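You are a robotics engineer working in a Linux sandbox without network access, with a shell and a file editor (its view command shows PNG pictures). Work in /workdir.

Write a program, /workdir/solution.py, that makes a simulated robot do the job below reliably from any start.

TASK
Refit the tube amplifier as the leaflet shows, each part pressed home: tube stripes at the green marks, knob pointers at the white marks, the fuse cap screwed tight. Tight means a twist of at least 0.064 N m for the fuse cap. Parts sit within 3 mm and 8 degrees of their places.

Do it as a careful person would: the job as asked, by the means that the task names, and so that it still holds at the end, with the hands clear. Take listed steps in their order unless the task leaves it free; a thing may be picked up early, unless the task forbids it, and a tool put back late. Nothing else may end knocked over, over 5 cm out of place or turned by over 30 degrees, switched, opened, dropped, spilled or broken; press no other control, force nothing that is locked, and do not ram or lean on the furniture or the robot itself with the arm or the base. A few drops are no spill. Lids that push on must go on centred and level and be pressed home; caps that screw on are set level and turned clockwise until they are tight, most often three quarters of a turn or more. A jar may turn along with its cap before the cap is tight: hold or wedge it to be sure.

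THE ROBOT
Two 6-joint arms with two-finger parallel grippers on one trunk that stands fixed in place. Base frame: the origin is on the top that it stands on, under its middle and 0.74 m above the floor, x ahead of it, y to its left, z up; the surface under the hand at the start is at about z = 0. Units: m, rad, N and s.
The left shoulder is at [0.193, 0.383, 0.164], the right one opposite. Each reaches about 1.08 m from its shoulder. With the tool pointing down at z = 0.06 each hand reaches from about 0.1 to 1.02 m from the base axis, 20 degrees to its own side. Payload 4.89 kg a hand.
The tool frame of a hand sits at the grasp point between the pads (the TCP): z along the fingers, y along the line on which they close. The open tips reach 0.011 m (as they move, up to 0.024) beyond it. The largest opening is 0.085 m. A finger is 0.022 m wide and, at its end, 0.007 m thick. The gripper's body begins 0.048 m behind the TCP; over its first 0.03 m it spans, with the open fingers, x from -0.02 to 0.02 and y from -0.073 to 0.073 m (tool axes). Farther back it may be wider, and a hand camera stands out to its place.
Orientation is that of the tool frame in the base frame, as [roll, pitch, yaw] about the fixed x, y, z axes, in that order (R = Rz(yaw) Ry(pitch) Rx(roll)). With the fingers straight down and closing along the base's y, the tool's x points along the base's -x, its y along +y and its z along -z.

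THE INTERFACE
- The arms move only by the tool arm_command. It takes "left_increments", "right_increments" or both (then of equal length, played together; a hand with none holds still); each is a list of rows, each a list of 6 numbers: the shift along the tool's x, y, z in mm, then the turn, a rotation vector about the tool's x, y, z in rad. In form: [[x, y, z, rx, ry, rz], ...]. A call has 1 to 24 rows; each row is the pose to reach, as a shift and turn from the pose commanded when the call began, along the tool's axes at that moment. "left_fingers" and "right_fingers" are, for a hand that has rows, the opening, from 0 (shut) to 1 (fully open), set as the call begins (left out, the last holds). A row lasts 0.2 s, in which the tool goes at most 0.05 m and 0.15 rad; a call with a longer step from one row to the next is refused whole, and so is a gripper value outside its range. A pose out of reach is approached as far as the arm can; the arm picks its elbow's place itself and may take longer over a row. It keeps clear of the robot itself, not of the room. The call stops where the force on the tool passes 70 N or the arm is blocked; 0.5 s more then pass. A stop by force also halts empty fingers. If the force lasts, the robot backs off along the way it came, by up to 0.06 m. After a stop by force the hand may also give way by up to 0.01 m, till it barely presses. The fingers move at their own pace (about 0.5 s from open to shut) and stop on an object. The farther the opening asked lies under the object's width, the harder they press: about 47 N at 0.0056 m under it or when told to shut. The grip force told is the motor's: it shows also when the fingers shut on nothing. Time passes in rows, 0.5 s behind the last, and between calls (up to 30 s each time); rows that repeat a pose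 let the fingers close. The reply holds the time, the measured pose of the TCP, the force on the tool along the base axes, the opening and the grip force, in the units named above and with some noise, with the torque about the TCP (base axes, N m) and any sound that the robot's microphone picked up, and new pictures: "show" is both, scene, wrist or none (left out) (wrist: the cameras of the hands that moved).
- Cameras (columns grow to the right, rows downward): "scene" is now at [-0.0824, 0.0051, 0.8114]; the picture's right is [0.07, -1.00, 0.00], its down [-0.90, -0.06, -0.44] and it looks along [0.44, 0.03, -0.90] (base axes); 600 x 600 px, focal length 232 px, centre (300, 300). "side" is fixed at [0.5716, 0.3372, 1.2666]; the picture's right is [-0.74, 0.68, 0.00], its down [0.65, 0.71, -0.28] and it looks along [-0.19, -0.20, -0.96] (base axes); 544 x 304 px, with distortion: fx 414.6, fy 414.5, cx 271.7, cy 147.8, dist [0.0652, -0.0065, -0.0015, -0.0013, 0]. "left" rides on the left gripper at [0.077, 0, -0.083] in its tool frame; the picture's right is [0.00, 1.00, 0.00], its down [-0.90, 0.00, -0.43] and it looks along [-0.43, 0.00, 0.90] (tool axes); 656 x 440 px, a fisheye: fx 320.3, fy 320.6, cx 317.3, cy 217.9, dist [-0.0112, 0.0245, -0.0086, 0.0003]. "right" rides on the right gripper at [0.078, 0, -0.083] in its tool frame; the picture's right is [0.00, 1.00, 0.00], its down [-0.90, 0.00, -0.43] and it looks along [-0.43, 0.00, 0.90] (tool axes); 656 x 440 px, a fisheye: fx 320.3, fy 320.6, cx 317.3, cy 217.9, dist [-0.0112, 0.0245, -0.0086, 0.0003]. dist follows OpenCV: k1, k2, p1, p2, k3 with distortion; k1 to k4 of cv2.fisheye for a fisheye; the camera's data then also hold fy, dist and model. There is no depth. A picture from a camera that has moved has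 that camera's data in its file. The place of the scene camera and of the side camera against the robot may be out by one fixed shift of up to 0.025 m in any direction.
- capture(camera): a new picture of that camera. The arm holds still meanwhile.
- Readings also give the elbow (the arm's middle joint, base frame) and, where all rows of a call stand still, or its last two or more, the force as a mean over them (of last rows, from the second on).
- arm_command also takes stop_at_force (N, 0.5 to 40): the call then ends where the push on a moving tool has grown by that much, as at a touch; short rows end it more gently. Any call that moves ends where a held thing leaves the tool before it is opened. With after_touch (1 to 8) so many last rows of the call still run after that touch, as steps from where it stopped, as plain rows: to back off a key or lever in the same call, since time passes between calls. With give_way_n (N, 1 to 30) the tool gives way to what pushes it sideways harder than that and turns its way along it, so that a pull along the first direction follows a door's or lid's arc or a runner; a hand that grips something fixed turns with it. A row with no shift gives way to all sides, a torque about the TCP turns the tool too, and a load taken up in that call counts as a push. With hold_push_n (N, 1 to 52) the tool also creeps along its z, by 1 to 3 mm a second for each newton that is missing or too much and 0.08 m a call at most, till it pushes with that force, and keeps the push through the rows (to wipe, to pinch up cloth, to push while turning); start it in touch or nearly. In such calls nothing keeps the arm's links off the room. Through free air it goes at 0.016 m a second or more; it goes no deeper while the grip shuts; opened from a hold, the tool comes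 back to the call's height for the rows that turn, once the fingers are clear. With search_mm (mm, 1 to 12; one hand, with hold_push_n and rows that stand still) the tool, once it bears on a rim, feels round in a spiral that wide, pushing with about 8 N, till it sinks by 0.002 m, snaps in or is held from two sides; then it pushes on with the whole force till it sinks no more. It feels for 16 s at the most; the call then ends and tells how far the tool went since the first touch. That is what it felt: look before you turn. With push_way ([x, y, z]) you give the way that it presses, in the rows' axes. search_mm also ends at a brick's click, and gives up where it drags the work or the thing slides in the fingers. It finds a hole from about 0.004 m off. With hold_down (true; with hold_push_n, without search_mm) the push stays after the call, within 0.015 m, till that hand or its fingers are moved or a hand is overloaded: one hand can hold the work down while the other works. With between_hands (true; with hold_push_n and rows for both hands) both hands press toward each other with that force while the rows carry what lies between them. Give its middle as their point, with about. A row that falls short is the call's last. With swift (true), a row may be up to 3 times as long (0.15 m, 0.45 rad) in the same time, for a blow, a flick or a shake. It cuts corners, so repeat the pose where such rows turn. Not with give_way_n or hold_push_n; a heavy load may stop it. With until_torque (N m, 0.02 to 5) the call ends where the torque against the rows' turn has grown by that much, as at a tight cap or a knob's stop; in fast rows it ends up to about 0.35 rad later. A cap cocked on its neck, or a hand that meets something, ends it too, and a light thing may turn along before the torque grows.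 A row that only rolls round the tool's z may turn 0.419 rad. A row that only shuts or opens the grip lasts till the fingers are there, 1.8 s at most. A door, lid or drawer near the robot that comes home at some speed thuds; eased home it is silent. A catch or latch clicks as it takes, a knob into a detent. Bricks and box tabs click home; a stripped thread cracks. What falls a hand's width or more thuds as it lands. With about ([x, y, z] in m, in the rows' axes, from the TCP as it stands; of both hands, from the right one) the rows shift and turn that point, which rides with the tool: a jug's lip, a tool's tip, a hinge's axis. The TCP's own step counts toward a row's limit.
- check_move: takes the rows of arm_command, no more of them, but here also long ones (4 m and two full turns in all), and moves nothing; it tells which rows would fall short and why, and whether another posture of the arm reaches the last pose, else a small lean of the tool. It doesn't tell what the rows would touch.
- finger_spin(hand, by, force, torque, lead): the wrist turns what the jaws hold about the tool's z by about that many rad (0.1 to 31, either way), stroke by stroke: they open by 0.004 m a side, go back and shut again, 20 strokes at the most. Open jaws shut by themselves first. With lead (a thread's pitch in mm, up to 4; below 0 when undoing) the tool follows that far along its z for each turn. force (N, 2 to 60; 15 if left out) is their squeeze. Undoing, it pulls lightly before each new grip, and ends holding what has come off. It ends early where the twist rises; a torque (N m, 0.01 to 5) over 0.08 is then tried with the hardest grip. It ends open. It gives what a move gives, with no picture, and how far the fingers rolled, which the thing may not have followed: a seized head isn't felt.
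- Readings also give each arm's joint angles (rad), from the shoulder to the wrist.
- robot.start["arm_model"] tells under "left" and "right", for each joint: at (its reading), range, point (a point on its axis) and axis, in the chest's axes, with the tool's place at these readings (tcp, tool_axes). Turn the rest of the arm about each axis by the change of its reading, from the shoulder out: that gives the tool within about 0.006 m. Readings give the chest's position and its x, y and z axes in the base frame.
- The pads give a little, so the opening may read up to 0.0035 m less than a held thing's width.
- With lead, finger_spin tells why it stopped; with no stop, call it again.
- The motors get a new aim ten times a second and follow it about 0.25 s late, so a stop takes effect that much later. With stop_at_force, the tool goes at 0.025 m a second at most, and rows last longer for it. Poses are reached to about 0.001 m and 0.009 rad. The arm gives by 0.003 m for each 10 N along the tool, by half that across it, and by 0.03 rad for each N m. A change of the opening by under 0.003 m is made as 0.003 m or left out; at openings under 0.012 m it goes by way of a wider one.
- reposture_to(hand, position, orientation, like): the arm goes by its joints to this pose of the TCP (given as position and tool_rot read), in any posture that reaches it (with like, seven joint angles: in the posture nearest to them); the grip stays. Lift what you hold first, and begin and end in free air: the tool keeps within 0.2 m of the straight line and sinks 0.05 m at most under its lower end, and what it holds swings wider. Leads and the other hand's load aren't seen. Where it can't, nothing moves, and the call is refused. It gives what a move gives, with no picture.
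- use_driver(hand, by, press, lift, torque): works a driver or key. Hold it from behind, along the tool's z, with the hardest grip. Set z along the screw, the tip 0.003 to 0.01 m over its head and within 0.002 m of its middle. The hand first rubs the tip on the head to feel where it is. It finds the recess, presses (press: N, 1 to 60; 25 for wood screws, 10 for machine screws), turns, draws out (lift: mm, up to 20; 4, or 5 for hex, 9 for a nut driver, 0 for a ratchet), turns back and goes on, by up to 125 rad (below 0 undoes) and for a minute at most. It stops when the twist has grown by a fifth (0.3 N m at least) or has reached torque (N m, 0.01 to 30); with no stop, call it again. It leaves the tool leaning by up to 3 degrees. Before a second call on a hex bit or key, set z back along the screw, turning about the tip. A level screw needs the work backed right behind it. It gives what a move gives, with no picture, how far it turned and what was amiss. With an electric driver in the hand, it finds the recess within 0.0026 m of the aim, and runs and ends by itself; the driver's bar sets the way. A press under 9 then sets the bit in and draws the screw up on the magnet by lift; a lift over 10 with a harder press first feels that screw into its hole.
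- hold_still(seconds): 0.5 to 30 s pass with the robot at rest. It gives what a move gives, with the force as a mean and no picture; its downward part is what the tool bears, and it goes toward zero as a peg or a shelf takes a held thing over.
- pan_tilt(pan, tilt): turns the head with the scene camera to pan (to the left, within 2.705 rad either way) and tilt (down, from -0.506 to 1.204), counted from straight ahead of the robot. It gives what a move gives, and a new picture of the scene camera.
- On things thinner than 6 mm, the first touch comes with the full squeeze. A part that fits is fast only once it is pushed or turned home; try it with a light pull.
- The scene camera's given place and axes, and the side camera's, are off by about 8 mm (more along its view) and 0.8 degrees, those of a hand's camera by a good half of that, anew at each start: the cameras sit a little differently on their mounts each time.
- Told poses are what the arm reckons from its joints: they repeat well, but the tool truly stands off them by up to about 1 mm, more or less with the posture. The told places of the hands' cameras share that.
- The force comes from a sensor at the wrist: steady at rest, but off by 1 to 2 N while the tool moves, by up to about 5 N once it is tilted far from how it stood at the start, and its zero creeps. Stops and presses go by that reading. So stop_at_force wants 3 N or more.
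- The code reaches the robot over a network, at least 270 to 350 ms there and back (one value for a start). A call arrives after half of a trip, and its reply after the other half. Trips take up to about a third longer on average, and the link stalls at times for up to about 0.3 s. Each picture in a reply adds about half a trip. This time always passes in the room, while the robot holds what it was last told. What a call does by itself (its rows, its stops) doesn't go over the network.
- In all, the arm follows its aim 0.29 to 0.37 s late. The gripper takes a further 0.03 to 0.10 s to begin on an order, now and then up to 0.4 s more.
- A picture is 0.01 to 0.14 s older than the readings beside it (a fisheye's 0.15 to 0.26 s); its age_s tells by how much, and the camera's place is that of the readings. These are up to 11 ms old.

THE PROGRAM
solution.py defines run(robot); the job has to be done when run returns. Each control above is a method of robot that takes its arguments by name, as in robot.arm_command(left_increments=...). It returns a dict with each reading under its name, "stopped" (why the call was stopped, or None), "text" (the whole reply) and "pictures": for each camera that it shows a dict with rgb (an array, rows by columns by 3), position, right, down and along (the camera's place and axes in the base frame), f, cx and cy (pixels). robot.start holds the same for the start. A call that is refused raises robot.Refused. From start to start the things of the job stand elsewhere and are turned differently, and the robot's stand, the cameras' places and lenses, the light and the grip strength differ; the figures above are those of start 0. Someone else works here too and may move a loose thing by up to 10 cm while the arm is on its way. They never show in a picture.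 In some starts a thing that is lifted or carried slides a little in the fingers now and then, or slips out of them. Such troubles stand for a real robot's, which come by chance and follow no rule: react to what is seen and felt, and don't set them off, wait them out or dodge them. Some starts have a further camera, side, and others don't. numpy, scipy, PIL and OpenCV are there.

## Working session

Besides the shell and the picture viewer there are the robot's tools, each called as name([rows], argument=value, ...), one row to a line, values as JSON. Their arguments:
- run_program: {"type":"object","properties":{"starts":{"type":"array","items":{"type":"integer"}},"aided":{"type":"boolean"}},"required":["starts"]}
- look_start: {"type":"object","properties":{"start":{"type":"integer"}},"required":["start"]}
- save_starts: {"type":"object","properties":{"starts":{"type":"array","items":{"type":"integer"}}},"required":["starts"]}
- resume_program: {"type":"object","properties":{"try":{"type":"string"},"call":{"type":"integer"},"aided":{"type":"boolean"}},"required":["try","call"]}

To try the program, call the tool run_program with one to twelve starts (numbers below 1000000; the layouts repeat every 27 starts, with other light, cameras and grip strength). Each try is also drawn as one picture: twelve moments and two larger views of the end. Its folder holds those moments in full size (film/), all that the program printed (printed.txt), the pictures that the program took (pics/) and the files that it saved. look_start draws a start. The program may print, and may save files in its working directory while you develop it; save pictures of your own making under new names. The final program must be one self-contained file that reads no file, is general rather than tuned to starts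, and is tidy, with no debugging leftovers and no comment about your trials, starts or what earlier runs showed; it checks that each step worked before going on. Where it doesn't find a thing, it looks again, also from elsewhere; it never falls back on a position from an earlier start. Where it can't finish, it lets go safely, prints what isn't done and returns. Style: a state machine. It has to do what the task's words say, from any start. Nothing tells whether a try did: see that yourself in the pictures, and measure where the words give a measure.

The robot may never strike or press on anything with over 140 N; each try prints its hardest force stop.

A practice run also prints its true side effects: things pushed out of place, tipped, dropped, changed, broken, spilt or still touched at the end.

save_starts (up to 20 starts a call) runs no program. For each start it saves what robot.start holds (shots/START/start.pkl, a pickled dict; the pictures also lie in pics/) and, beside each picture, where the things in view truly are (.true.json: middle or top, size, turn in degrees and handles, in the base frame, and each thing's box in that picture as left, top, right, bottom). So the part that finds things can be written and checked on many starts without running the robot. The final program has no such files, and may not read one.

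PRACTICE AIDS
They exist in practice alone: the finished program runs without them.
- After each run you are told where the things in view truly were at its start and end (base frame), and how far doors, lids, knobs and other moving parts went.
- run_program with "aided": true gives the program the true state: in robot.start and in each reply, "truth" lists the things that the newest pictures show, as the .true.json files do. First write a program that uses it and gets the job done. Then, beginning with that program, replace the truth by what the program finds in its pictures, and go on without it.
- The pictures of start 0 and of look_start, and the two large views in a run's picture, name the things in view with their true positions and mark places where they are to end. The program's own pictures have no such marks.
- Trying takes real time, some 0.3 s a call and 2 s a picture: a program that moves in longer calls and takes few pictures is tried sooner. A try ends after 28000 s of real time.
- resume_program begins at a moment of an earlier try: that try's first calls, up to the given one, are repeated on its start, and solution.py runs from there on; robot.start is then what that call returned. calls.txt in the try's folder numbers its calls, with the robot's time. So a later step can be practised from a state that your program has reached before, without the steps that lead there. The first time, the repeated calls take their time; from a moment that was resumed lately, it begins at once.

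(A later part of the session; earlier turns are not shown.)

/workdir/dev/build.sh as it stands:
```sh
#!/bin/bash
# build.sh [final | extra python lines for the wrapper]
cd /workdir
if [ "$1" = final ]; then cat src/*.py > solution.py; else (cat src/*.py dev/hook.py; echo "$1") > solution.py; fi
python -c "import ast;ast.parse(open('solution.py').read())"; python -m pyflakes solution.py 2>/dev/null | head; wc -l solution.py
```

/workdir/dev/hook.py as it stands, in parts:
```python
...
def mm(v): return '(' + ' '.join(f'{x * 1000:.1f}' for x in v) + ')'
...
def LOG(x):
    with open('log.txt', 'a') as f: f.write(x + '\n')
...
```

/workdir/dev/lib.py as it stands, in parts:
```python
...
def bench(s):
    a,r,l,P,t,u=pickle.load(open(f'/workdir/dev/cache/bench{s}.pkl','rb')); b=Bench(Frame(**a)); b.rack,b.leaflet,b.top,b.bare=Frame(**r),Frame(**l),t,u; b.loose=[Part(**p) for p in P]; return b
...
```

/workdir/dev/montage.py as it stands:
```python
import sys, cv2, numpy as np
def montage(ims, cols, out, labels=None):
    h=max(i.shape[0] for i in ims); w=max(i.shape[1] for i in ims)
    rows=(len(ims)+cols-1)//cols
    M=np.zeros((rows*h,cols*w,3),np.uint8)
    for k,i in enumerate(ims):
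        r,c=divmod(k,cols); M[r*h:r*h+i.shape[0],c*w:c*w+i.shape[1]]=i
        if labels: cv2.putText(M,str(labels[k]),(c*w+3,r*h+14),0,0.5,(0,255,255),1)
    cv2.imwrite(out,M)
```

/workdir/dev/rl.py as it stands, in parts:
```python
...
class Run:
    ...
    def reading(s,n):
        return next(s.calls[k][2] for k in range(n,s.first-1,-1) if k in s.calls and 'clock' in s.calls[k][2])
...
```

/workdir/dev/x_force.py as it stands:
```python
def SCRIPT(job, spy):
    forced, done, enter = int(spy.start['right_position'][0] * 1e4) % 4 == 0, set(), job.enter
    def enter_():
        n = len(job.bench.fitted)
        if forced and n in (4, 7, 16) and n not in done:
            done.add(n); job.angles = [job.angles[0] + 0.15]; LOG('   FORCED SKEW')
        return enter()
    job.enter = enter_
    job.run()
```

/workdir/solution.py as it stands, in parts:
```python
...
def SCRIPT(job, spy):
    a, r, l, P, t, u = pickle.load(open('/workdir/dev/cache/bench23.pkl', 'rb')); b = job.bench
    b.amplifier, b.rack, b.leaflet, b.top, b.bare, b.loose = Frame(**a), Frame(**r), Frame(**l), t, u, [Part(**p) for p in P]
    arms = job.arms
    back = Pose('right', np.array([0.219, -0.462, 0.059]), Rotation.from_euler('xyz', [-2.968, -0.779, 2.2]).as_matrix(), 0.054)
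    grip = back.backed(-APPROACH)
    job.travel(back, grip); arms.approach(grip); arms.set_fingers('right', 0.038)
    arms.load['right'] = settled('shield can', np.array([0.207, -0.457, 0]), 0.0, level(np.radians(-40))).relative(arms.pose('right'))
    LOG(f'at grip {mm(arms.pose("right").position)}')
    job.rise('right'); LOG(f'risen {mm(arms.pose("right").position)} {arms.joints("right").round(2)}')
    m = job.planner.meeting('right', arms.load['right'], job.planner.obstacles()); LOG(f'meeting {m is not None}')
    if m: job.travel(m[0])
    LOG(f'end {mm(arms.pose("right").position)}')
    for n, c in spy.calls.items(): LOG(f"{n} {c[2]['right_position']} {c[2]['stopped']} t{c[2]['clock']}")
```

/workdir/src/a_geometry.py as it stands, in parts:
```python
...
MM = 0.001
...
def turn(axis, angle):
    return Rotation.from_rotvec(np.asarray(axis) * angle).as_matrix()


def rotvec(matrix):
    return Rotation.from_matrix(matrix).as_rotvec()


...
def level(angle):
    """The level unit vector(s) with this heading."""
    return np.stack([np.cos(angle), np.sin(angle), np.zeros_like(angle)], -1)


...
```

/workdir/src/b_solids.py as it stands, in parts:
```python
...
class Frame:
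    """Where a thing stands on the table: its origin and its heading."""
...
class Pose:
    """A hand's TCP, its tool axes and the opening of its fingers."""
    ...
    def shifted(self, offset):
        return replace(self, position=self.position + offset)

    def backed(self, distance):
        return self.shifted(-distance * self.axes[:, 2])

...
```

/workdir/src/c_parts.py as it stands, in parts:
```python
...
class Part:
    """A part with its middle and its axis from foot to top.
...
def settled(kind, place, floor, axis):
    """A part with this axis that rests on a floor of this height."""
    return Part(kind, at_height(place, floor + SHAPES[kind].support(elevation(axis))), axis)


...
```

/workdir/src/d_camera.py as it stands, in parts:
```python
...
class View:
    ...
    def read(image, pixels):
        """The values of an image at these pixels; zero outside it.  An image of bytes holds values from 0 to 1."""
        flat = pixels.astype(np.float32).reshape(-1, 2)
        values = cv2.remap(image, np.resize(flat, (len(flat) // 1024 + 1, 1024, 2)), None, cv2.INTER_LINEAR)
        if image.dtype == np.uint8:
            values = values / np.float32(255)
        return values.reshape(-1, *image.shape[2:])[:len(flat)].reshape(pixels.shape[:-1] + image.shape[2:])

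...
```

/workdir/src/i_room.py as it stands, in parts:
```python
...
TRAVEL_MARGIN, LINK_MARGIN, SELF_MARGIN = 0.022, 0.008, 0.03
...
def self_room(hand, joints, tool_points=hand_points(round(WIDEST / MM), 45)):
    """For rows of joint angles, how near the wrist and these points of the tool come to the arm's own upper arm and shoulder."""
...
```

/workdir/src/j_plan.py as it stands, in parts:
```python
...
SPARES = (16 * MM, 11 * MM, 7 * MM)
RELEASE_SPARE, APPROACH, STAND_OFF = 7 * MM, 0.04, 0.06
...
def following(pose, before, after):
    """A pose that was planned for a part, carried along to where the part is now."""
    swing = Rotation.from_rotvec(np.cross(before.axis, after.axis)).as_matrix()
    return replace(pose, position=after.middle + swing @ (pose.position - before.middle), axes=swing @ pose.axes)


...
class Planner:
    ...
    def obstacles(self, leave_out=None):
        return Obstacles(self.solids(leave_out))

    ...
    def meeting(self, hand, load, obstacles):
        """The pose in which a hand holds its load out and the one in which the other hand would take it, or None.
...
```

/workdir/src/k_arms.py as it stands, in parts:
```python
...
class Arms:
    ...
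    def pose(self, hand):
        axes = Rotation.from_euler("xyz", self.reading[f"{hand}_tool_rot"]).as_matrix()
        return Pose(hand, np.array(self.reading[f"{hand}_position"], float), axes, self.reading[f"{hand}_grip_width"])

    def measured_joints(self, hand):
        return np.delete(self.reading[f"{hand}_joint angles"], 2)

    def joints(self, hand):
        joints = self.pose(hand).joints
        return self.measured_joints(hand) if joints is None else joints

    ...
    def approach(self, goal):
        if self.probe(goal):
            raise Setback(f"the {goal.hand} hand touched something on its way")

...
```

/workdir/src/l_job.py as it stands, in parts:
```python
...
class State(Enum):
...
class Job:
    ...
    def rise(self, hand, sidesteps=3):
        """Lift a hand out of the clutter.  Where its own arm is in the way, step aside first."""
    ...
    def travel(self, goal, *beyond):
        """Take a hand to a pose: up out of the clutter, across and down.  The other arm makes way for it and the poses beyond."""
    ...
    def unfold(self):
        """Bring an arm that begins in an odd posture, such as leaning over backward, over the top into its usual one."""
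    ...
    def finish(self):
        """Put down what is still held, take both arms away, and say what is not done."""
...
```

```bash
cd /workdir && cat runs/028_start122/pics/783_right.json; echo; cat runs/028_start122/pics/787_right.json; echo; ls runs/028_start122/film; sed -n '/def pick/,/def assess/p' src/l_job.py; sed -n '/def recover/,$p' src/l_job.py; grep -n "def self_room" -A28 src/*.py
```

```text
{"position": [0.3066, -0.5649, 0.182], "right": [-0.7376, -0.6752, 0.0035], "down": [-0.4949, 0.5442, 0.6774], "along": [-0.4593, 0.498, -0.7355], "f": 320.3, "cx": 317.3, "cy": 217.9, "fy": 320.6, "dist": [-0.0112, 0.0245, -0.0086, 0.0003], "model": "fisheye", "age_s": 0.168}
{"position": [0.2316, -0.4552, 0.1718], "right": [0.7252, 0.6775, -0.1227], "down": [0.6131, -0.7166, -0.3325], "along": [-0.3132, 0.1659, -0.9351], "f": 320.3, "cx": 317.3, "cy": 217.9, "fy": 320.6, "dist": [-0.0112, 0.0245, -0.0086, 0.0003], "model": "fisheye", "age_s": 0.163}
00_0s.png
01_54s.png
02_106s.png
03_190s.png
04_298s.png
05_465s.png
06_727s.png
07_946s.png
08_1184s.png
09_1385s.png
10_1710s.png
11_2006s.png
    def pick(self):
        """Take a last look from just over the part, grip it and lift it."""
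        planned = self.part
        grip = self.planner.grip(planned, planned)[0]
        if grip is None:
            return State.NUDGE
        self.travel(grip.backed(APPROACH), grip)
        if not self.sight(grip.hand):
            return State.CHOOSE
        adjusted = following(grip, planned, self.part)
        if self.part.axis @ planned.axis < 0:
            self.planner.avoid(grip)
            return State.PICK
        if not adjusted.is_near(grip, 5 * MM):
            return State.PICK
        try:
            self.arms.approach(adjusted)
            self.arms.grip(grip.hand, self.part)
        except Setback:
            self.lose_track()
            self.note_fall(self.part.kind)
            self.planner.avoid(grip)
            raise
        self.bench.loose.remove(self.part)
        self.failures = self.stalls = 0
        self.rise(grip.hand)
        return State.ASSESS

    def assess(self):
    def recover(self):
        """Get the hands clear after a setback, and go on from what they hold."""
        arms = self.arms
        for hand in HANDS:
            pose = arms.pose(hand)
            surroundings = Obstacles(self.planner.solids() + arms.solids(other(hand)))
            if not arms.load[hand] and surroundings.room(pose.points(20), 0.02) < 0.015 and pose.backed(APPROACH).joints is not None:
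                arms.line(pose.backed(APPROACH), 0.02)
        if self.holder:
            self.rise(self.holder)
            return State.ASSESS
        return State.CHOOSE

    def finish(self):
        """Put down what is still held, take both arms away, and say what is not done."""
        for _ in range(3):
            if self.holder:
                self.step(State.SET_DOWN)
        for hand in HANDS:
            try:
                if self.arms.load[hand]:
                    self.lower(hand)
                self.rest(hand, REST_POSTURES)
            except Setback as setback:
                print(f"Setback: {setback}.")
        left = [kind for kind, seats in SEATS.items() for seat in seats if (kind, seat) not in self.bench.fitted]
        print(f"Not fitted: {', '.join(left)}." if left else "The amplifier is refitted.")


def run(robot):
    Job(robot).run()
src/i_room.py:54:def self_room(hand, joints, tool_points=hand_points(round(WIDEST / MM), 45)):
src/i_room.py-55-    """For rows of joint angles, how near the wrist and these points of the tool come to the arm's own upper arm and shoulder."""
src/i_room.py-56-    tcps, axes, links = forward(hand, joints)
src/i_room.py-57-    balls = [(tool_points @ axes.transpose(0, 2, 1) + tcps[:, None], 0.0)]
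src/i_room.py-58-    balls += [(np.linspace(start, end, 4, axis=1), radius) for start, end, radius in links[3:6]]
src/i_room.py-59-    room = np.inf
src/i_room.py-60-    for (points, thickness), (start, end, radius) in product(balls, (links[0], links[6], links[7])):
src/i_room.py-61-        along, offsets = (end - start)[:, None], points - start[:, None]
src/i_room.py-62-        share = np.clip((offsets * along).sum(-1, keepdims=True) / (along ** 2).sum(-1, keepdims=True), 0, 1)
src/i_room.py-63-        room = np.minimum(room, np.linalg.norm(offsets - share * along, axis=-1).min(1) - radius - thickness)
src/i_room.py-64-    return room
src/i_room.py-65-
src/i_room.py-66-
src/i_room.py-67-def is_usual(hand, joints):
src/i_room.py-68-    """Whether a posture keeps the tool low and is the one that the arm takes by itself for that pose."""
src/i_room.py-69-    pose = poses_at(hand, joints)[0]
src/i_room.py-70-    return pose.position[2] < 0.6 and pose.joints is not None and np.allclose(pose.joints, joints, atol=0.01)
src/i_room.py-71-
src/i_room.py-72-
src/i_room.py-73-def sweep(start, end, step):
src/i_room.py-74-    """Rows of joint angles on the straight line between two postures."""
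src/i_room.py-75-    return np.linspace(start, end, int(np.abs((end - start) * (1, 1, 1, 0.6, 0.6, 0.3)).max() / step) + 2)
src/i_room.py-76-
src/i_room.py-77-
src/i_room.py-78-def find_route(hand, start, goal, points, obstacles, pan_limit, trail, random):
src/i_room.py-79-    """Waypoints in joint space that keep the arm and these points of its tool clear, or None.
src/i_room.py-80-
src/i_room.py-81-    It tries straight and raised ways, then the trail that leads back along the way it came, then random detours."""
src/i_room.py-82-    def room(joints):
```

View /workdir/runs/028_start122/film.png

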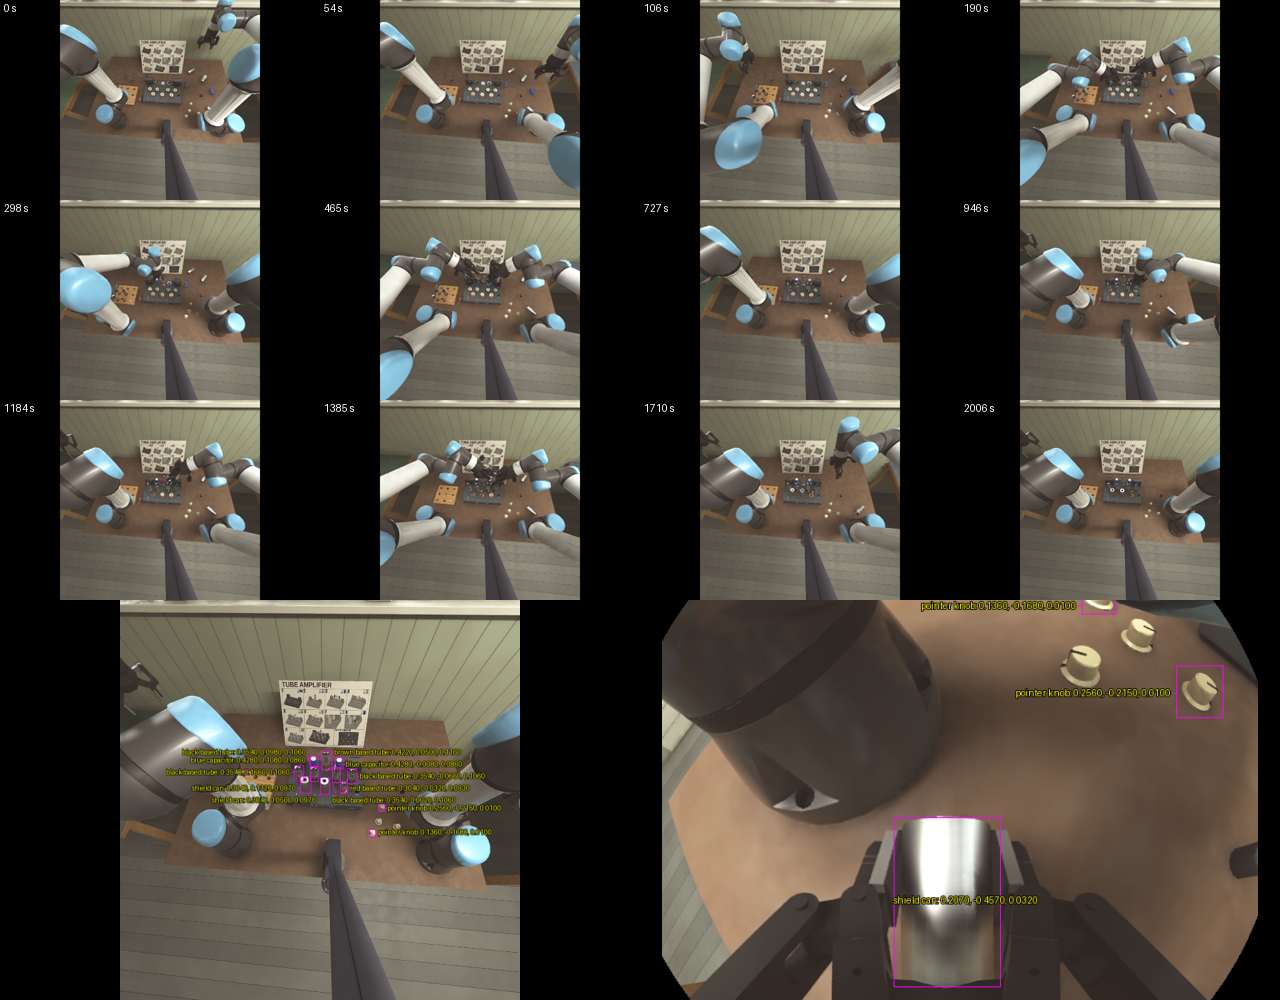

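```bash
cd /workdir; ls dev dev/cache | head -120; cat dev/dry.py | head -60; sed -n '/def unfold/,/def nudge/p' src/l_job.py; sed -n '/def assess/,/def align/p' src/l_job.py
```

```text
dev:
amp_views.py
ampfit.pkl
base0.py
build.sh
cache
cam0.py
dry.py
dry_out.txt
e1.py
e10.py
e2.py
e3.py
e4.py
e4x.py
e5.py
e6.py
e7.py
e8.py
e9.py
ed.py
exp_base.py
fit_amp.py
hook.py
ins.py
jm0.py
kin0.py
lg.sh
lib.py
mk.sh
mont.py
montage.py
ms.py
rl.py
sc.py
sh.py
slides.py
t1.py
t10.py
t11.py
t12.py
t13.py
t14.py
t15.py
t16.py
t17.py
t18.py
t19.py
t2.py
t20.py
t21.py
t22.py
t23.py
t24.py
t25.py
t26.py
t27.py
t28.py
t29.py
t3.py
t30.py
t31.py
t32.py
t33.py
t34.py
t35.py
t36.py
t37.py
t38.py
t39.py
t4.py
t40.py
t41.py
t42.py
t43.py
t44.py
t45.py
t46.py
t47.py
t48.py
t5.py
t50.py
t51.py
t52.py
t53.py
t54.py
t55.py
t56.py
t57.py
t58.py
t59.py
t6.py
t60.py
t61.py
t62.py
t63.py
t7.py
t70.py
t71.py
t72.py
t73.py
t74.py
t75.py
t76.py
t77.py
t78.py
t79.py
t8.py
t80.py
t81.py
t82.py
t83.py
t84.py
t9.py
tmp.py
x_cap.py
x_drop.py
x_force.py
x_rec.py
x_rise.py
from lib import *
import lib
from multiprocessing import Pool
class Fake:
    class Refused(Exception): pass
    def __init__(s,layout):
        st=pickle.load(open(f'/workdir/shots/{layout}/start.pkl','rb')) if os.path.exists(f'/workdir/shots/{layout}/start.pkl') else pickle.load(open('/workdir/shots/0/start.pkl','rb'))
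        s.start={k:v for k,v in st.items() if k!='pictures'}; s.r=dict(s.start); s.t=0; s.n=0; s.turned=0; s.log=[]; s.worst={}
    def reply(s,text='',stopped=None): s.n+=1; s.t+=0.9; return dict(s.r,text=text,stopped=stopped,pictures={})
    def capture(s,camera): s.t+=1; return s.reply()
    def arm_command(s,**kw):
        h='left' if 'left_increments' in kw else 'right'; job=s.job; p0=job.arms.pose(h); rows=np.array(kw[h+'_increments']); prev=np.zeros(6); text=''; stopped=None
        assert 1<=len(rows)<=24
        if h+'_fingers' in kw:
            w=kw[h+'_fingers']*0.085
            if w==0 and s.state not in('NUDGE','TAMP'):
                part=job.arms.carried(other(h)) if job.arms.load[other(h)] else (job.part if s.state=='PICK' else standing('fuse cap',p0.position,0.07))
                w=grip_width(part.relative(p0))
            s.r[h+'_grip_width']=w
        obst=Obstacles(job.planner.solids(job.part if s.state in('PICK','NUDGE') else None)+job.arms.solids(other(h))[:12]); q0=p0.joints
        if s.state=='TAMP' and 'stop_at_force' in kw: rows=rows[rows[:,2]<28.5]
        for r in rows:
            if np.linalg.norm(r[:3]-prev[:3])>50 or np.linalg.norm(rotvec(turn(prev[3:],1).T@turn(r[3:],1)))>0.15: s.log.append(f'LONG ROW in {s.state}')
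            s.t+=max(0.2,np.linalg.norm(r[:3]-prev[:3])/25 if 'stop_at_force' in kw else 0); prev=r
            p=Pose(h,p0(r[:3]*MM),p0.axes@turn(r[3:],1),s.r[h+'_grip_width'])
            if p.joints is None: s.log.append(f'no ik {s.state} {p.position.round(3)}'); continue
            if q0 is not None and np.abs(p.joints-q0).max()>0.6: s.log.append(f'joint jump {s.state} {(p.joints-q0).round(2)}')
            q0=p.joints
            room=min(obst.room(p.points(12),0.02),obst.link_room(h,p.joints,0.02)[0]+LINK_MARGIN)
            if p.joints[0]<job.planner.pan_limit(h)-0.01 and p.joints[0]<p0.joints[0]: s.log.append(f'PAN {s.state} {h} {p.joints[0]:.1f}')
            if room<0.0005: s.log.append(f'TOUCH {s.state} {job.kind} {h} {room*1000:.0f} {p.position.round(3)}')
            s.r[h+'_position'],s.r[h+'_tool_rot'],s.r[h+'_joint angles']=p.position,Rotation.from_matrix(p.axes).as_euler('xyz'),np.insert(p.joints,2,0)
        s.r[h+'_wrist_torque']=[0,0,0.0]; s.r[h+'_ft_force']=[0,0,0.0]
        if kw.get('hold_push_n',0)>20 and s.state=='PRESS': text='heard: snap'
        if s.state=='SCREW' and kw.get('hold_push_n')==4:
            s.turned+=abs(rows[-1,5])
            if s.turned>13: s.r[h+'_wrist_torque']=[0,0,0.3]; s.log.append(f'arc {np.degrees(job.angles[0]):.0f}..{np.degrees(job.angles[-1]):.0f}') if np.ptp(job.angles)<0.5 else 0
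        return s.reply(text,stopped)
def one(layout):
    t0=time.process_time(); F=Fake(layout); job=F.job=Job(F); B=bench(layout); rnd=np.random.default_rng(layout); seq=[]
    while B.missing('knob'): B.loose.append(standing('knob',(0.019,-0.291),0))
    for p in B.loose:
        if p.kind=='knob': p.mark=level(rnd.uniform(-3.14,3.14))
        if p.kind in TUBES and p.is_upright: p.mark=level(np.pi+rnd.uniform(-.78,.78))
    if os.environ.get('TOPPLE'):
        for k,p in enumerate(B.loose):
            axis=rising(rnd.uniform(-3.14,3.14),p.shape.resting_rise)
            if p.kind in SHORT: B.loose[k]=settled(p.kind,p.middle,0.0,axis if rnd.random()<0.7 else -Z)
            if p.kind=='fuse': B.loose[k]=settled(p.kind,p.middle+0.012*level(rnd.uniform(0,6.28)),RACK_Z,axis)
    job.arms.look=lambda h:F.capture(h); job.calibrate=lambda v:setattr(job.bench,'amplifier',B.amplifier); job.find_amplifier_again=lambda *v:0
    job.bench.survey=lambda v:job.bench.__dict__.update({k:getattr(B,k) for k in('rack','leaflet','top','bare','loose')})
    def sight(h):
        if job.part.kind=='knob' and job.part.is_upright and job.part.mark is None: job.part.mark=level(rnd.uniform(-3.14,3.14))
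        job.views=[0]; job.part.certainty=1.0*(job.part.kind in TWO_ENDED); return True
    def measure(h,v):
        l=job.arms.load[h]
        if l.kind in TUBES and l.mark is None and rnd.random()<0.8: l.mark=frame_about(l.axis)@level(rnd.uniform(-3.14,3.14))
        return job.arms.carried(h)
    job.sight,job.measure,job.skew=sight,measure,lambda:0.0; lib.locate=lambda v,a,*_:(a,5); lib.print=lambda x:F.log.append(f'[{job.kind}] '+x)
    step=job.step
    def unfold(self):
        """Bring an arm that begins in an odd posture, such as leaning over backward, over the top into its usual one."""
        for hand in HANDS:
            joints = self.arms.measured_joints(hand)
            if not is_usual(hand, joints):
                self.steps += 15
                self.arms.reposture(hand, [joints, np.r_[joints[0], UPRIGHT_POSTURE[1:]], UPRIGHT_POSTURE, REST_POSTURES[0]])
                return State.UNFOLD
        return State.SURVEY

    def survey(self):
        """Look over the whole table with both hands, and find the amplifier and the parts."""
        self.surveys += 1
        self.steps += 18
        views = {hand: self.look_around(hand) for hand in HANDS[::-1]}
        if self.bench.amplifier is None:
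            self.calibrate(views)
        else:
            self.find_amplifier_again(views["left"] + views["right"], 6)
        self.bench.survey(views["left"] + views["right"])
        self.needs_survey = False
        return State.CHOOSE

    def choose(self):
        """Choose what is in the way on the amplifier, or else the part of the next kind that is easiest to grip."""
        bench = self.bench
        if self.kind is None:
            return State.FINISH
        parts = list(filter(bench.on_amplifier, bench.loose)) or [part for part in bench.loose if part.kind == self.kind]
        if not (parts or self.needs_survey):
            self.note_fall(self.kind)
        if self.needs_survey:
            return State.SURVEY
        self.part = cheapest([(1.0, part) for part in parts], lambda part: np.clip(self.planner.grip(part, part)[1] - 1, 0, 100))[0]
        return State.INSPECT

    def inspect(self):
        """Look closely at the chosen part: where it is, where its mark points, and which end is its top."""
        kind, along, self.views = self.part.kind, heading(self.part.axis), []
        if self.part.is_on_end:
            ways = [(0.0, -0.1)] + [(angle, -0.2) for angle in (2.1, -2.1) if kind in TUBES]
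        elif kind in TUBES:
            ways = [(along + np.pi / 2, -0.55), (along - np.pi / 2, -0.55)]
        else:
            ways = [(along, -0.3), (along + np.pi, -0.3)]
        for angle, tilt in ways:
            if self.views and (self.part.mark is not None or self.part.certainty > CERTAIN):
                break
            pose = self.planner.viewpoint(self.part, angle, tilt, self.bench.sight_of(self.part))
            if pose is not None:
                self.travel(pose)
                if not self.sight(pose.hand):
                    return State.CHOOSE
        return State.PICK

    def nudge(self):
    def assess(self):
        """Decide by how the load sits whether it can go to its seat or has to be gripped anew."""
        hand = self.holder
        if hangs(self.arms.load[hand]):
            self.measure(hand, [self.arms.look(hand)])
        load = self.arms.load[hand]
        if load.kind != self.kind or self.failures >= FAILURES_PER_PICK:
            return State.SET_DOWN
        if not hangs(load):
            return State.PASS_OVER if can_take_over(load) else State.SET_DOWN
        if self.planner.seating(hand, load, self.planner.obstacles()):
            return State.ALIGN
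        self.failures += 1
        return State.PASS_OVER if load.kind in SIDE_GRIPS else State.SET_DOWN

    def pass_over(self):
        """Pass the load to the other hand: from a grip at its side to one at its top, or back."""
        arms, giver, taker = self.arms, self.holder, other(self.holder)
        meeting = self.planner.meeting(giver, arms.load[giver], self.planner.obstacles())
        if meeting is None:
            return State.SET_DOWN
        holding, grip = meeting
        if not arms.pose(giver).is_near(holding, 0.01):
            self.travel(holding)
        self.rise(taker)
        self.cross(taker, grip.backed(STAND_OFF).joints, grip.opening)
        expected = arms.carried(giver)
        part = self.measure(giver, [arms.look(giver), arms.look(taker)])
        if part.axis @ expected.axis < 0.98:
            return State.ASSESS
        if hangs(arms.load[giver]):
            grip = side_grip(taker, part, grip.axes[:, 2])
        else:
            grip = self.planner.taking(arms.pose(giver), part, part.marked_side if part.kind in TUBES else grip.axes[:, 0])
            if grip is None:
                return State.SET_DOWN
        self.cross(taker, grip.backed(STAND_OFF).joints, grip.opening)
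        arms.approach(grip)
        arms.grip(taker, part)
        arms.let_go(giver, SPARES[0])
        arms.line(arms.pose(giver).backed(STAND_OFF), 0.02)
        return State.ASSESS

    def set_down(self):
        """Put the load where it can be gripped in a better way.  The longer a part gives trouble, the more that place varies."""
        arms, hand = self.arms, self.holder
        near = arms.pose(hand).position + self.random.uniform(-2, 2, 3) * self.steps * MM
        setting = self.planner.setting_down(hand, arms.load[hand], near)
        if setting is None:
            raise Setback(f"there is no place for the {arms.load[hand].kind}")
        pose, part = setting
        self.travel(pose.shifted(0.025 * Z), pose)
        arms.line(pose.shifted(-2 * MM * Z), 2 * MM, stop_at_force=5)
        self.bench.loose.append(part)
        self.planner.avoided.clear()
        arms.let_go(hand, SPARES[0])
        arms.line(arms.pose(hand).backed(APPROACH), 0.02)
        return State.CHOOSE

    def align(self):
```

```bash
cd /workdir && ls dev/cache | tr '\n' ' '; grep -n "def bench" -A12 dev/lib.py; export OMP_NUM_THREADS=1 OPENBLAS_NUM_THREADS=1; cd dev && python - <<'E'
from lib import *
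B=bench(14)
for p in B.loose: print(p.kind,p.middle.round(3),p.axis.round(2))
c=json.load(open('/workdir/runs/028_start122/pics/787_right.json')) if 'json' in globals() else None
back = Pose('right', np.array([0.219, -0.462, 0.059]), Rotation.from_euler('xyz', [-2.968, -0.779, 2.2]).as_matrix(), 0.054)
print(back.axes.round(3), back.joints)
g=back.backed(-APPROACH)
for dz in (0,0.013,0.02,0.04):
    p=g.shifted(dz*Z); print(dz,p.joints.round(3),self_room('right',p.joints))
print(SELF_MARGIN, SPARES, APPROACH)
E
```

```text
after41.pkl after47.pkl after50.pkl after53.pkl agree.pkl bench0.pkl bench1.pkl bench10.pkl bench11.pkl bench12.pkl bench13.pkl bench14.pkl bench15.pkl bench16.pkl bench17.pkl bench18.pkl bench19.pkl bench2.pkl bench20.pkl bench21.pkl bench22.pkl bench23.pkl bench24.pkl bench25.pkl bench26.pkl bench3.pkl bench4.pkl bench5.pkl bench6.pkl bench7.pkl bench8.pkl bench9.pkl cal0.pkl cal1.pkl cal10.pkl cal11.pkl cal12.pkl cal13.pkl cal14.pkl cal15.pkl cal16.pkl cal17.pkl cal18.pkl cal19.pkl cal2.pkl cal20.pkl cal21.pkl cal22.pkl cal23.pkl cal24.pkl cal25.pkl cal26.pkl cal3.pkl cal4.pkl cal5.pkl cal6.pkl cal7.pkl cal8.pkl cal9.pkl held19.pkl stripes.pkl t13.pkl t26.pkl t36.pkl 46:def bench(s):
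47-    a,r,l,P,t,u=pickle.load(open(f'/workdir/dev/cache/bench{s}.pkl','rb')); b=Bench(Frame(**a)); b.rack,b.leaflet,b.top,b.bare=Frame(**r),Frame(**l),t,u; b.loose=[Part(**p) for p in P]; return b
48-def nearest(V,p):
49-    return min([v for v in V if v.shows(np.array([p],float))[0]],key=lambda v:np.linalg.norm(v.place-p))
red tube [0.239 0.399 0.042] [0. 0. 1.]
black tube [0.242 0.466 0.055] [0. 0. 1.]
black tube [0.305 0.398 0.055] [0. 0. 1.]
red tube [0.309 0.463 0.042] [0. 0. 1.]
fuse [0.238 0.333 0.02 ] [0. 0. 1.]
capacitor [ 0.392 -0.418  0.015] [0.98 0.17 0.02]
capacitor [ 0.453 -0.181  0.015] [-0.99  0.12  0.02]
red tube [0.26  0.255 0.014] [ 1.    0.06 -0.05]
shield can [ 0.534 -0.353  0.019] [-0.84  0.55 -0.01]
knob [ 0.135 -0.169  0.01 ] [0. 0. 1.]
fuse cap [ 0.344 -0.318  0.013] [0. 0. 1.]
brown tube [0.496 0.414 0.02 ] [-0.62 -0.78  0.08]
knob [ 0.169 -0.278  0.01 ] [0. 0. 1.]
knob [ 0.256 -0.217  0.01 ] [0. 0. 1.]
knob [ 0.188 -0.201  0.01 ] [0. 0. 1.]
shield can [ 0.63  -0.231  0.02 ] [-0.65  0.76 -0.02]
black tube [0.521 0.199 0.015] [-0.57 -0.82 -0.01]
black tube [0.386 0.512 0.015] [-1.   -0.04 -0.02]
shield can [ 0.197 -0.382  0.019] [0.69 0.72 0.01]
[[-0.419  0.725 -0.547]
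 [ 0.575  0.678  0.458]
 [ 0.703 -0.123 -0.701]] [-0.90252603 -0.08486767  2.48190667  1.61356656  1.71687808  0.02809629]
0 [-0.924 -0.076  2.588  1.731  1.732  0.013] [0.01447695]
0.013 [-0.924 -0.121  2.571  1.669  1.732  0.013] [0.01420048]
0.02 [-0.924 -0.144  2.561  1.636  1.732  0.013] [0.01489996]
0.04 [-0.924 -0.204  2.532  1.547  1.732  0.013] [0.01999069]
0.03 (0.016, 0.011, 0.007) 0.04
```

```bash
cd /workdir && sed -n 1,66p src/i_room.py; grep -n "def carried_points" -A10 src/*.py; grep -n "def following" -A10 src/*.py; sed -n '/    def grip(/,/    def meeting/p' src/j_plan.py | head -60
```

```text
# ---------------------------------------------------------------- room to move

REST_POSTURES = [np.array([pan, lift, elbow, lift + elbow, np.pi / 2, 0.0])
                 for pan, lift, elbow in ((-0.9, -0.25, 1.65), (-0.9, 0.25, 1.25), (-1.7, -0.1, 1.5), (-2.8, 0.15, 1.35))]
UPRIGHT_POSTURE = np.array([-0.9, -0.45, 1.0, 0.55, np.pi / 2, 0.0])
TRAVEL_MARGIN, LINK_MARGIN, SELF_MARGIN = 0.022, 0.008, 0.03
SAFE_PAN, HOUSING_REACH, HOUSING_RADIUS = -0.9, 0.16, 0.078


class Obstacles:
    def __init__(self, solids):
        self.solids = solids
        skins = [solid.skin() for solid in solids]
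        self.low = np.array([skin.min(0) for skin in skins]) - 2 * MM
        self.high = np.array([skin.max(0) for skin in skins]) + 2 * MM

    def distances(self, points, enough):
        """How far each point is from the nearest solid, or enough if it is farther."""
        flat = points.reshape(-1, 3).T.copy()
        distances = np.full(flat.shape[1], float(enough))
        low, high = self.low - enough, self.high + enough
        for k in np.flatnonzero(((flat.min(1) < high) & (flat.max(1) > low)).all(1)):
            near = ((flat > low[k, :, None]) & (flat < high[k, :, None])).all(0)
            if near.any():
                distances[near] = np.minimum(distances[near], self.solids[k].distance(flat.T[near]))
        return distances.reshape(points.shape[:-1])

    def room(self, points, enough):
        return self.distances(points, enough).min()

    def link_room(self, hand, joints, enough):
        """For rows of joint angles, how near the arm's links above the shoulder come, less their margin."""
        rooms = [self.distances(np.linspace(end, start, count, endpoint=k > 0), enough + radius + LINK_MARGIN).min(0) - radius - LINK_MARGIN
                 for k, ((start, end, radius), count) in enumerate(zip(forward(hand, joints)[2], (7, 4, 10, 4, 4, 4)))]
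        return np.min(rooms, 0)


def carried_points(opening, load=None):
    """Points of the gripper and its load, in tool axes."""
    return np.vstack([hand_points(round(opening / MM), 20)] + [solid.skin(3) for solid in (load.solids() if load else [])])


@lru_cache(maxsize=8)
def least_pan(hand, parts):
    """How far an arm can swing outward before its shoulder housing, which stands out to one side, would touch one of these parts."""
    pans = np.arange(SAFE_PAN, JOINT_RANGE[0, 0], -0.02)
    housing = (SHOULDER + HOUSING_REACH * np.linspace(0.5, 1, 5)[:, None, None] * level(pans + np.pi / 2)) * MIRROR[hand]
    room = Obstacles(POST + [solid for part in parts for solid in part.solids()]).distances(housing, 0.1).min(0)
    return pans[room < HOUSING_RADIUS].max(initial=JOINT_RANGE[0, 0])


def self_room(hand, joints, tool_points=hand_points(round(WIDEST / MM), 45)):
    """For rows of joint angles, how near the wrist and these points of the tool come to the arm's own upper arm and shoulder."""
    tcps, axes, links = forward(hand, joints)
    balls = [(tool_points @ axes.transpose(0, 2, 1) + tcps[:, None], 0.0)]
    balls += [(np.linspace(start, end, 4, axis=1), radius) for start, end, radius in links[3:6]]
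    room = np.inf
    for (points, thickness), (start, end, radius) in product(balls, (links[0], links[6], links[7])):
        along, offsets = (end - start)[:, None], points - start[:, None]
        share = np.clip((offsets * along).sum(-1, keepdims=True) / (along ** 2).sum(-1, keepdims=True), 0, 1)
        room = np.minimum(room, np.linalg.norm(offsets - share * along, axis=-1).min(1) - radius - thickness)
    return room


src/i_room.py:40:def carried_points(opening, load=None):
src/i_room.py-41-    """Points of the gripper and its load, in tool axes."""
src/i_room.py-42-    return np.vstack([hand_points(round(opening / MM), 20)] + [solid.skin(3) for solid in (load.solids() if load else [])])
src/i_room.py-43-
src/i_room.py-44-
src/i_room.py-45-@lru_cache(maxsize=8)
src/i_room.py-46-def least_pan(hand, parts):
src/i_room.py-47-    """How far an arm can swing outward before its shoulder housing, which stands out to one side, would touch one of these parts."""
src/i_room.py-48-    pans = np.arange(SAFE_PAN, JOINT_RANGE[0, 0], -0.02)
src/i_room.py-49-    housing = (SHOULDER + HOUSING_REACH * np.linspace(0.5, 1, 5)[:, None, None] * level(pans + np.pi / 2)) * MIRROR[hand]
src/i_room.py-50-    room = Obstacles(POST + [solid for part in parts for solid in part.solids()]).distances(housing, 0.1).min(0)
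src/j_plan.py:75:def following(pose, before, after):
src/j_plan.py-76-    """A pose that was planned for a part, carried along to where the part is now."""
src/j_plan.py-77-    swing = Rotation.from_rotvec(np.cross(before.axis, after.axis)).as_matrix()
src/j_plan.py-78-    return replace(pose, position=after.middle + swing @ (pose.position - before.middle), axes=swing @ pose.axes)
src/j_plan.py-79-
src/j_plan.py-80-
src/j_plan.py-81-def top_grips(part):
src/j_plan.py-82-    """Ways to grip a standing part, each with its cost."""
src/j_plan.py-83-    best = np.pi if part.mark is None else heading(part.mark) + np.pi - MARK_HEADING[part.kind]
src/j_plan.py-84-    return [(0.4 * abs(off) + 0.4 * rank + 5 * abs(tilt), top_grip(hand, part, level(best + off), spare, tilt))
src/j_plan.py-85-            for hand, off, (rank, spare), tilt in product(HANDS, np.radians(np.arange(-180, 180, 10)), enumerate(SPARES), (0, 0.17, -0.17, 0.35, -0.35))]
    def grip(self, part, leave_out):
        """The best grip on a loose part, or None, and its cost.  A grip that doesn't lead on to the seat costs a detour."""
        obstacles = self.obstacles(leave_out)

        def extra_cost(pose):
            cost, load = self.cost(obstacles, pose, pose.backed(APPROACH / 2), pose.backed(APPROACH)), part.relative(pose)
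            return cost if cost == np.inf or self.leads_on(pose.hand, load, obstacles) else cost + DETOUR

        return cheapest(grips_on(part), extra_cost)

    def leads_on(self, hand, load, obstacles):
        """Whether a load can go straight to its seat, or else to the other hand."""
        if hangs(load):
            return bool(self.seating(hand, load, obstacles))
        return can_take_over(load) and self.meeting(hand, load, obstacles) is not None

    def seating_cost(self, hand, load, angle, obstacles):
        pose = placing(hand, load, self.bench.seat(load.kind, RELEASE_Z[load.kind]), angle).opened(RELEASE_SPARE)
        return self.cost(obstacles, pose, pose.shifted(0.05 * Z))

    def seating(self, hand, load, obstacles):
        """The headings for placing a load on its seat, or an empty list.  A cap has several, through which it turns clockwise."""
        ahead = self.bench.amplifier.angle
        if load.kind == "fuse cap":
            angles = ahead - np.radians(np.arange(0, 720, 5))
            loads = load, replace(load, middle=(TOP_GRIP[load.kind] - load.shape.length / 2) * Z, axis=-Z)
            free = np.tile([all(self.seating_cost(hand, held, angle, obstacles) < 1.5 for held in loads) for angle in angles[:72]], 2)
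            arcs = [angles[run][:24] for run in ndimage.find_objects(ndimage.label(free)[0])]
            arc = max(arcs, key=lambda arc: min(len(arc), 20) - np.cos(arc[0] - ahead), default=[])
            return list(np.linspace(arc[0], arc[-1], int(np.ptp(arc) / TURN_STEP) + 2)) if len(arc) > 3 else []
        if load.kind not in MARK_HEADING:
            options = [(0.5 * abs(off), ahead + np.pi + off) for off in np.radians(np.arange(-180, 180, 10))]
        else:
            options = [(0.0, ahead + MARK_HEADING[load.kind])] if mark_in_view(load) else []
        best = cheapest(options, lambda angle: self.seating_cost(hand, load, angle, obstacles))[0]
        return [] if best is None else [best]

    def meeting(self, hand, load, obstacles):
```

```bash
cd /workdir && cat > dev/x_rise.py <<'E'
def SCRIPT(job, spy):
    a, r, l, P, t, u = pickle.load(open('/workdir/dev/cache/bench14.pkl', 'rb')); b = job.bench
    b.amplifier, b.rack, b.leaflet, b.top, b.bare, b.loose = Frame(**a), Frame(**r), Frame(**l), t, u, [Part(**p) for p in P]
    arms = job.arms
    while job.unfold() is State.UNFOLD: pass
    back = Pose('right', np.array([0.219, -0.462, 0.059]), Rotation.from_euler('xyz', [-2.968, -0.779, 2.2]).as_matrix(), 0.054)
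    bad = back.backed(-APPROACH)
    can = min(b.loose, key=lambda p: np.linalg.norm(p.middle[:2] - (0.534, -0.353)))
    there = settled('shield can', np.array([0.207, -0.457, 0]), 0.0, level(np.radians(138)))
    grip = following(bad, there, can)
    job.travel(grip.backed(APPROACH), grip); arms.approach(grip); arms.grip('right', can); b.loose.remove(can)
    LOG(f'gripped {mm(arms.pose("right").position)} w{arms.pose("right").opening}')
    job.rise('right')
    w = arms.pose('right').opening
    over = replace(bad.shifted(0.001 * Z), opening=w)
    try:
        job.travel(over.backed(APPROACH), over); arms.approach(over)
    except Setback as e: LOG(f'setback on the way {e} | {arms.reading["text"][:600]}')
    LOG(f'at grip {mm(arms.pose("right").position)} {arms.measured_joints("right")}')
    p = arms.pose('right')
    rows = [np.r_[(k * 0.005 * Z) @ p.axes / MM, 0, 0, 0].tolist() for k in range(1, 12)]
    LOG('check: ' + spy.check_move(right_increments=rows)['text'][:900])
    try:
        job.rise('right')
    except Setback as e: LOG(f'setback {e}')
    LOG(f'risen {mm(arms.pose("right").position)} {arms.joints("right").round(2)}')
    m = job.planner.meeting('right', arms.load['right'], job.planner.obstacles()); LOG(f'meeting {m is not None}')
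    if m: job.travel(m[0])
    LOG(f'end {mm(arms.pose("right").position)}')
    job.travel(replace(grip.shifted(0.05 * Z), opening=w))
    job.set_down = lambda: State.FINISH
    job.finish()
    for n, c in spy.calls.items():
        if 'right_position' in c[2]: LOG(f"{n} {c[2]['right_position']} {c[2]['stopped']} t{c[2]['clock']} w{c[2]['right_grip_width']}")
E
dev/build.sh "$(cat dev/x_rise.py)"
```

```text
2683 solution.py
```

run_program(starts=[122], aided=true)

```text
start 122: the program ran to its end; ended at 43 s after 16 calls; force stops 0; side effects: none; picture: runs/030_start122/film.png
truly, at the start (base frame, m): brown based tube middle [0.495, 0.414, 0.02], turned -23.0 degrees; blue capacitor middle [0.39, -0.417, 0.015], turned -170.0 degrees; blue capacitor middle [0.453, -0.181, 0.015], turned -7.0 degrees; black based tube middle [0.386, 0.511, 0.015], turned 97.0 degrees; black based tube middle [0.521, 0.198, 0.015], turned -36.0 degrees; black based tube middle [0.306, 0.396, 0.055], turned -57.0 degrees; black based tube middle [0.243, 0.465, 0.055], turned -107.0 degrees; red based tube middle [0.308, 0.462, 0.042], turned -67.0 degrees; shield can middle [0.629, -0.231, 0.019], turned 131.0 degrees; red based tube middle [0.26, 0.255, 0.014], turned 81.0 degrees; shield can middle [0.532, -0.353, 0.019], turned 147.0 degrees; red based tube middle [0.24, 0.399, 0.042], turned -84.0 degrees; shield can middle [0.196, -0.382, 0.019], turned -134.0 degrees; pointer knob middle [0.136, -0.168, 0.01], turned 36.0 degrees; pointer knob middle [0.256, -0.215, 0.01], turned -78.0 degrees; pointer knob middle [0.169, -0.277, 0.01], turned 114.0 degrees
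truly, at the end (base frame, m): brown based tube middle [0.495, 0.414, 0.02], turned -23.0 degrees; blue capacitor middle [0.39, -0.417, 0.015], turned -170.0 degrees; blue capacitor middle [0.453, -0.181, 0.015], turned -7.0 degrees; black based tube middle [0.386, 0.511, 0.015], turned 97.0 degrees; black based tube middle [0.521, 0.198, 0.015], turned -36.0 degrees; black based tube middle [0.306, 0.396, 0.055], turned -57.0 degrees; black based tube middle [0.243, 0.465, 0.055], turned -107.0 degrees; red based tube middle [0.308, 0.462, 0.042], turned -67.0 degrees; shield can middle [0.629, -0.231, 0.019], turned 131.0 degrees; red based tube middle [0.26, 0.255, 0.014], turned 81.0 degrees; shield can middle [0.533, -0.351, 0.02], turned 52.0 degrees; red based tube middle [0.24, 0.399, 0.042], turned -84.0 degrees; shield can middle [0.196, -0.382, 0.019], turned -135.0 degrees; pointer knob middle [0.136, -0.168, 0.01], turned 36.0 degrees; pointer knob middle [0.256, -0.215, 0.01], turned -78.0 degrees; pointer knob middle [0.169, -0.277, 0.01], turned 114.0 degrees
```

```bash
cd /workdir && cat runs/030_start122/log.txt | cut -c1-1200
```

```text
gripped (522.0 -341.0 31.3) w0.0387
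at grip (197.0 -443.5 32.3) [-0.93  -0.086  2.59   1.726  1.73   0.012]
check: every row is in reach
risen (196.9 -444.6 92.4) [-0.93 -0.26  2.5   1.45  1.73  0.01]
meeting True
end (308.1 -26.9 312.8)
#12 t32 cpu1 SET_DOWN brown tube 0
#12 t32 cpu1 SET_DOWN brown tube 0
#12 t32 cpu1 SET_DOWN brown tube 0
   #13 r {'stop_at_force': 5} (521.4 -341.4 31.4) F[-1.5, -1.3, 0.1] Tz-0.19 w38.4 ['touch']
!! Not fitted: brown tube, capacitor, capacitor, black tube, black tube, black tube, black tube, red tube, red tube, red tube, shield can, shield can, shield can, fuse, fuse cap, knob, knob, knob, knob.
1 [0.6533, -0.2821, 0.2716] None t2.8 w0.0851
2 [0.5457, -0.3554, 0.0801] None t5.8 w0.0541
3 [0.5458, -0.3559, 0.0594] None t7.8 w0.0541
4 [0.5225, -0.3409, 0.0312] None t10.5 w0.0541
5 [0.522, -0.341, 0.0313] None t12.8 w0.0387
6 [0.5221, -0.3408, 0.0513] None t14.6 w0.0387
7 [0.2186, -0.461, 0.0608] None t18.6 w0.0387
8 [0.197, -0.4435, 0.0323] None t21.4 w0.0387
10 [0.1969, -0.4446, 0.0924] None t23.7 w0.0387
11 [0.3081, -0.0269, 0.3128] None t27.9 w0.0387
12 [0.521, -0.3416, 0.0816] None t31.6 w0.0387
13 [0.5214, -0.3414, 0.0314] stopped in row 16 (right hand): the force on the tool changed by as much as was asked; the commanded pose now lies on the row's line, as far along as the tool got t35.6 w0.0384
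14 [0.5214, -0.3414, 0.0313] None t37.2 w0.0544
15 [0.545, -0.3555, 0.0597] None t39.0 w0.0544
16 [0.4015, -0.6349, 0.4006] None t42.6 w0.0544
```

```bash
cd /workdir && grep -n "def is_near" -A5 src/*.py && python - <<'E'
s=open('dev/x_rise.py').read()
old=s[s.index("    p = arms.pose('right')\n"):s.index("    try:\n        job.rise")]
new='''    p = arms.pose('right'); found = []
    def row(q): return np.r_[(q.position - p.position) @ p.axes / MM, rotvec(p.axes.T @ q.axes)].tolist()
    for size in (0.04, 0.08, 0.13):
        for way in (Z, -Z, level(np.radians(48)), -level(np.radians(48)), level(np.radians(138)), -level(np.radians(138))):
            q = replace(p, axes=turn(way, size) @ p.axes)
            first = spy.check_move(right_increments=[row(q)])['text']
            text = spy.check_move(right_increments=[row(q.shifted(k * 0.005 * Z)) for k in range(0, 9)])['text']
            LOG(f'check {size} {way.round(2)} room{self_room("right", q.joints).round(3)}: {first[:60]} || {text[:420]}')
            if 'every row is in reach' in first and 'every row is in reach' not in text: found.append(q)
        if found: break
    if found: arms.approach(found[0]); LOG(f'turned {mm(arms.pose("right").position)}')
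    side = job.planner.sidestep
    def side_(pose, load):
        out = side(pose, load); LOG(f'sidestep from {mm(pose.position)} by {mm(out.position - pose.position)} after: {arms.reading["text"][-420:]}'); return out
    job.planner.sidestep = side_
'''
open('dev/x_rise.py','w').write(s.replace(old,new))
E
dev/build.sh "$(cat dev/x_rise.py)"
```

```text
src/b_solids.py:136:    def is_near(self, pose, distance):
src/b_solids.py-137-        """Whether the fingers lie within this distance of those of another pose."""
src/b_solids.py-138-        marks = np.vstack([np.zeros(3), 0.05 * np.eye(3)])
src/b_solids.py-139-        return np.linalg.norm(self(marks) - pose(marks), axis=1).max() < distance
src/b_solids.py-140-
src/b_solids.py-141-    @cached_property
2695 solution.py
```

run_program(starts=[122], aided=true)

```text
start 122: the program ran to its end; ended at 58 s after 54 calls; force stops 0; side effects: none; picture: runs/031_start122/film.png
truly, at the start (base frame, m): brown based tube middle [0.495, 0.414, 0.02], turned -23.0 degrees; blue capacitor middle [0.39, -0.417, 0.015], turned -170.0 degrees; blue capacitor middle [0.453, -0.181, 0.015], turned -7.0 degrees; black based tube middle [0.386, 0.511, 0.015], turned 97.0 degrees; black based tube middle [0.521, 0.198, 0.015], turned -36.0 degrees; black based tube middle [0.306, 0.396, 0.055], turned -57.0 degrees; black based tube middle [0.243, 0.465, 0.055], turned -107.0 degrees; red based tube middle [0.308, 0.462, 0.042], turned -67.0 degrees; shield can middle [0.629, -0.231, 0.019], turned 131.0 degrees; red based tube middle [0.26, 0.255, 0.014], turned 81.0 degrees; shield can middle [0.532, -0.353, 0.019], turned 147.0 degrees; red based tube middle [0.24, 0.399, 0.042], turned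 -84.0 degrees; shield can middle [0.196, -0.382, 0.019], turned -134.0 degrees; pointer knob middle [0.136, -0.168, 0.01], turned 36.0 degrees; pointer knob middle [0.256, -0.215, 0.01], turned -78.0 degrees; pointer knob middle [0.169, -0.277, 0.01], turned 114.0 degrees
truly, at the end (base frame, m): brown based tube middle [0.495, 0.414, 0.02], turned -23.0 degrees; blue capacitor middle [0.39, -0.417, 0.015], turned -170.0 degrees; blue capacitor middle [0.453, -0.181, 0.015], turned -7.0 degrees; black based tube middle [0.386, 0.511, 0.015], turned 97.0 degrees; black based tube middle [0.521, 0.198, 0.015], turned -36.0 degrees; black based tube middle [0.306, 0.396, 0.055], turned -57.0 degrees; black based tube middle [0.243, 0.465, 0.055], turned -107.0 degrees; red based tube middle [0.308, 0.462, 0.042], turned -67.0 degrees; shield can middle [0.629, -0.231, 0.019], turned 131.0 degrees; red based tube middle [0.26, 0.255, 0.014], turned 81.0 degrees; shield can middle [0.532, -0.352, 0.02], turned 52.0 degrees; red based tube middle [0.24, 0.399, 0.042], turned -84.0 degrees; shield can middle [0.196, -0.381, 0.019], turned -136.0 degrees; pointer knob middle [0.136, -0.168, 0.01], turned 36.0 degrees; pointer knob middle [0.256, -0.215, 0.01], turned -78.0 degrees; pointer knob middle [0.169, -0.277, 0.01], turned 114.0 degrees
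```

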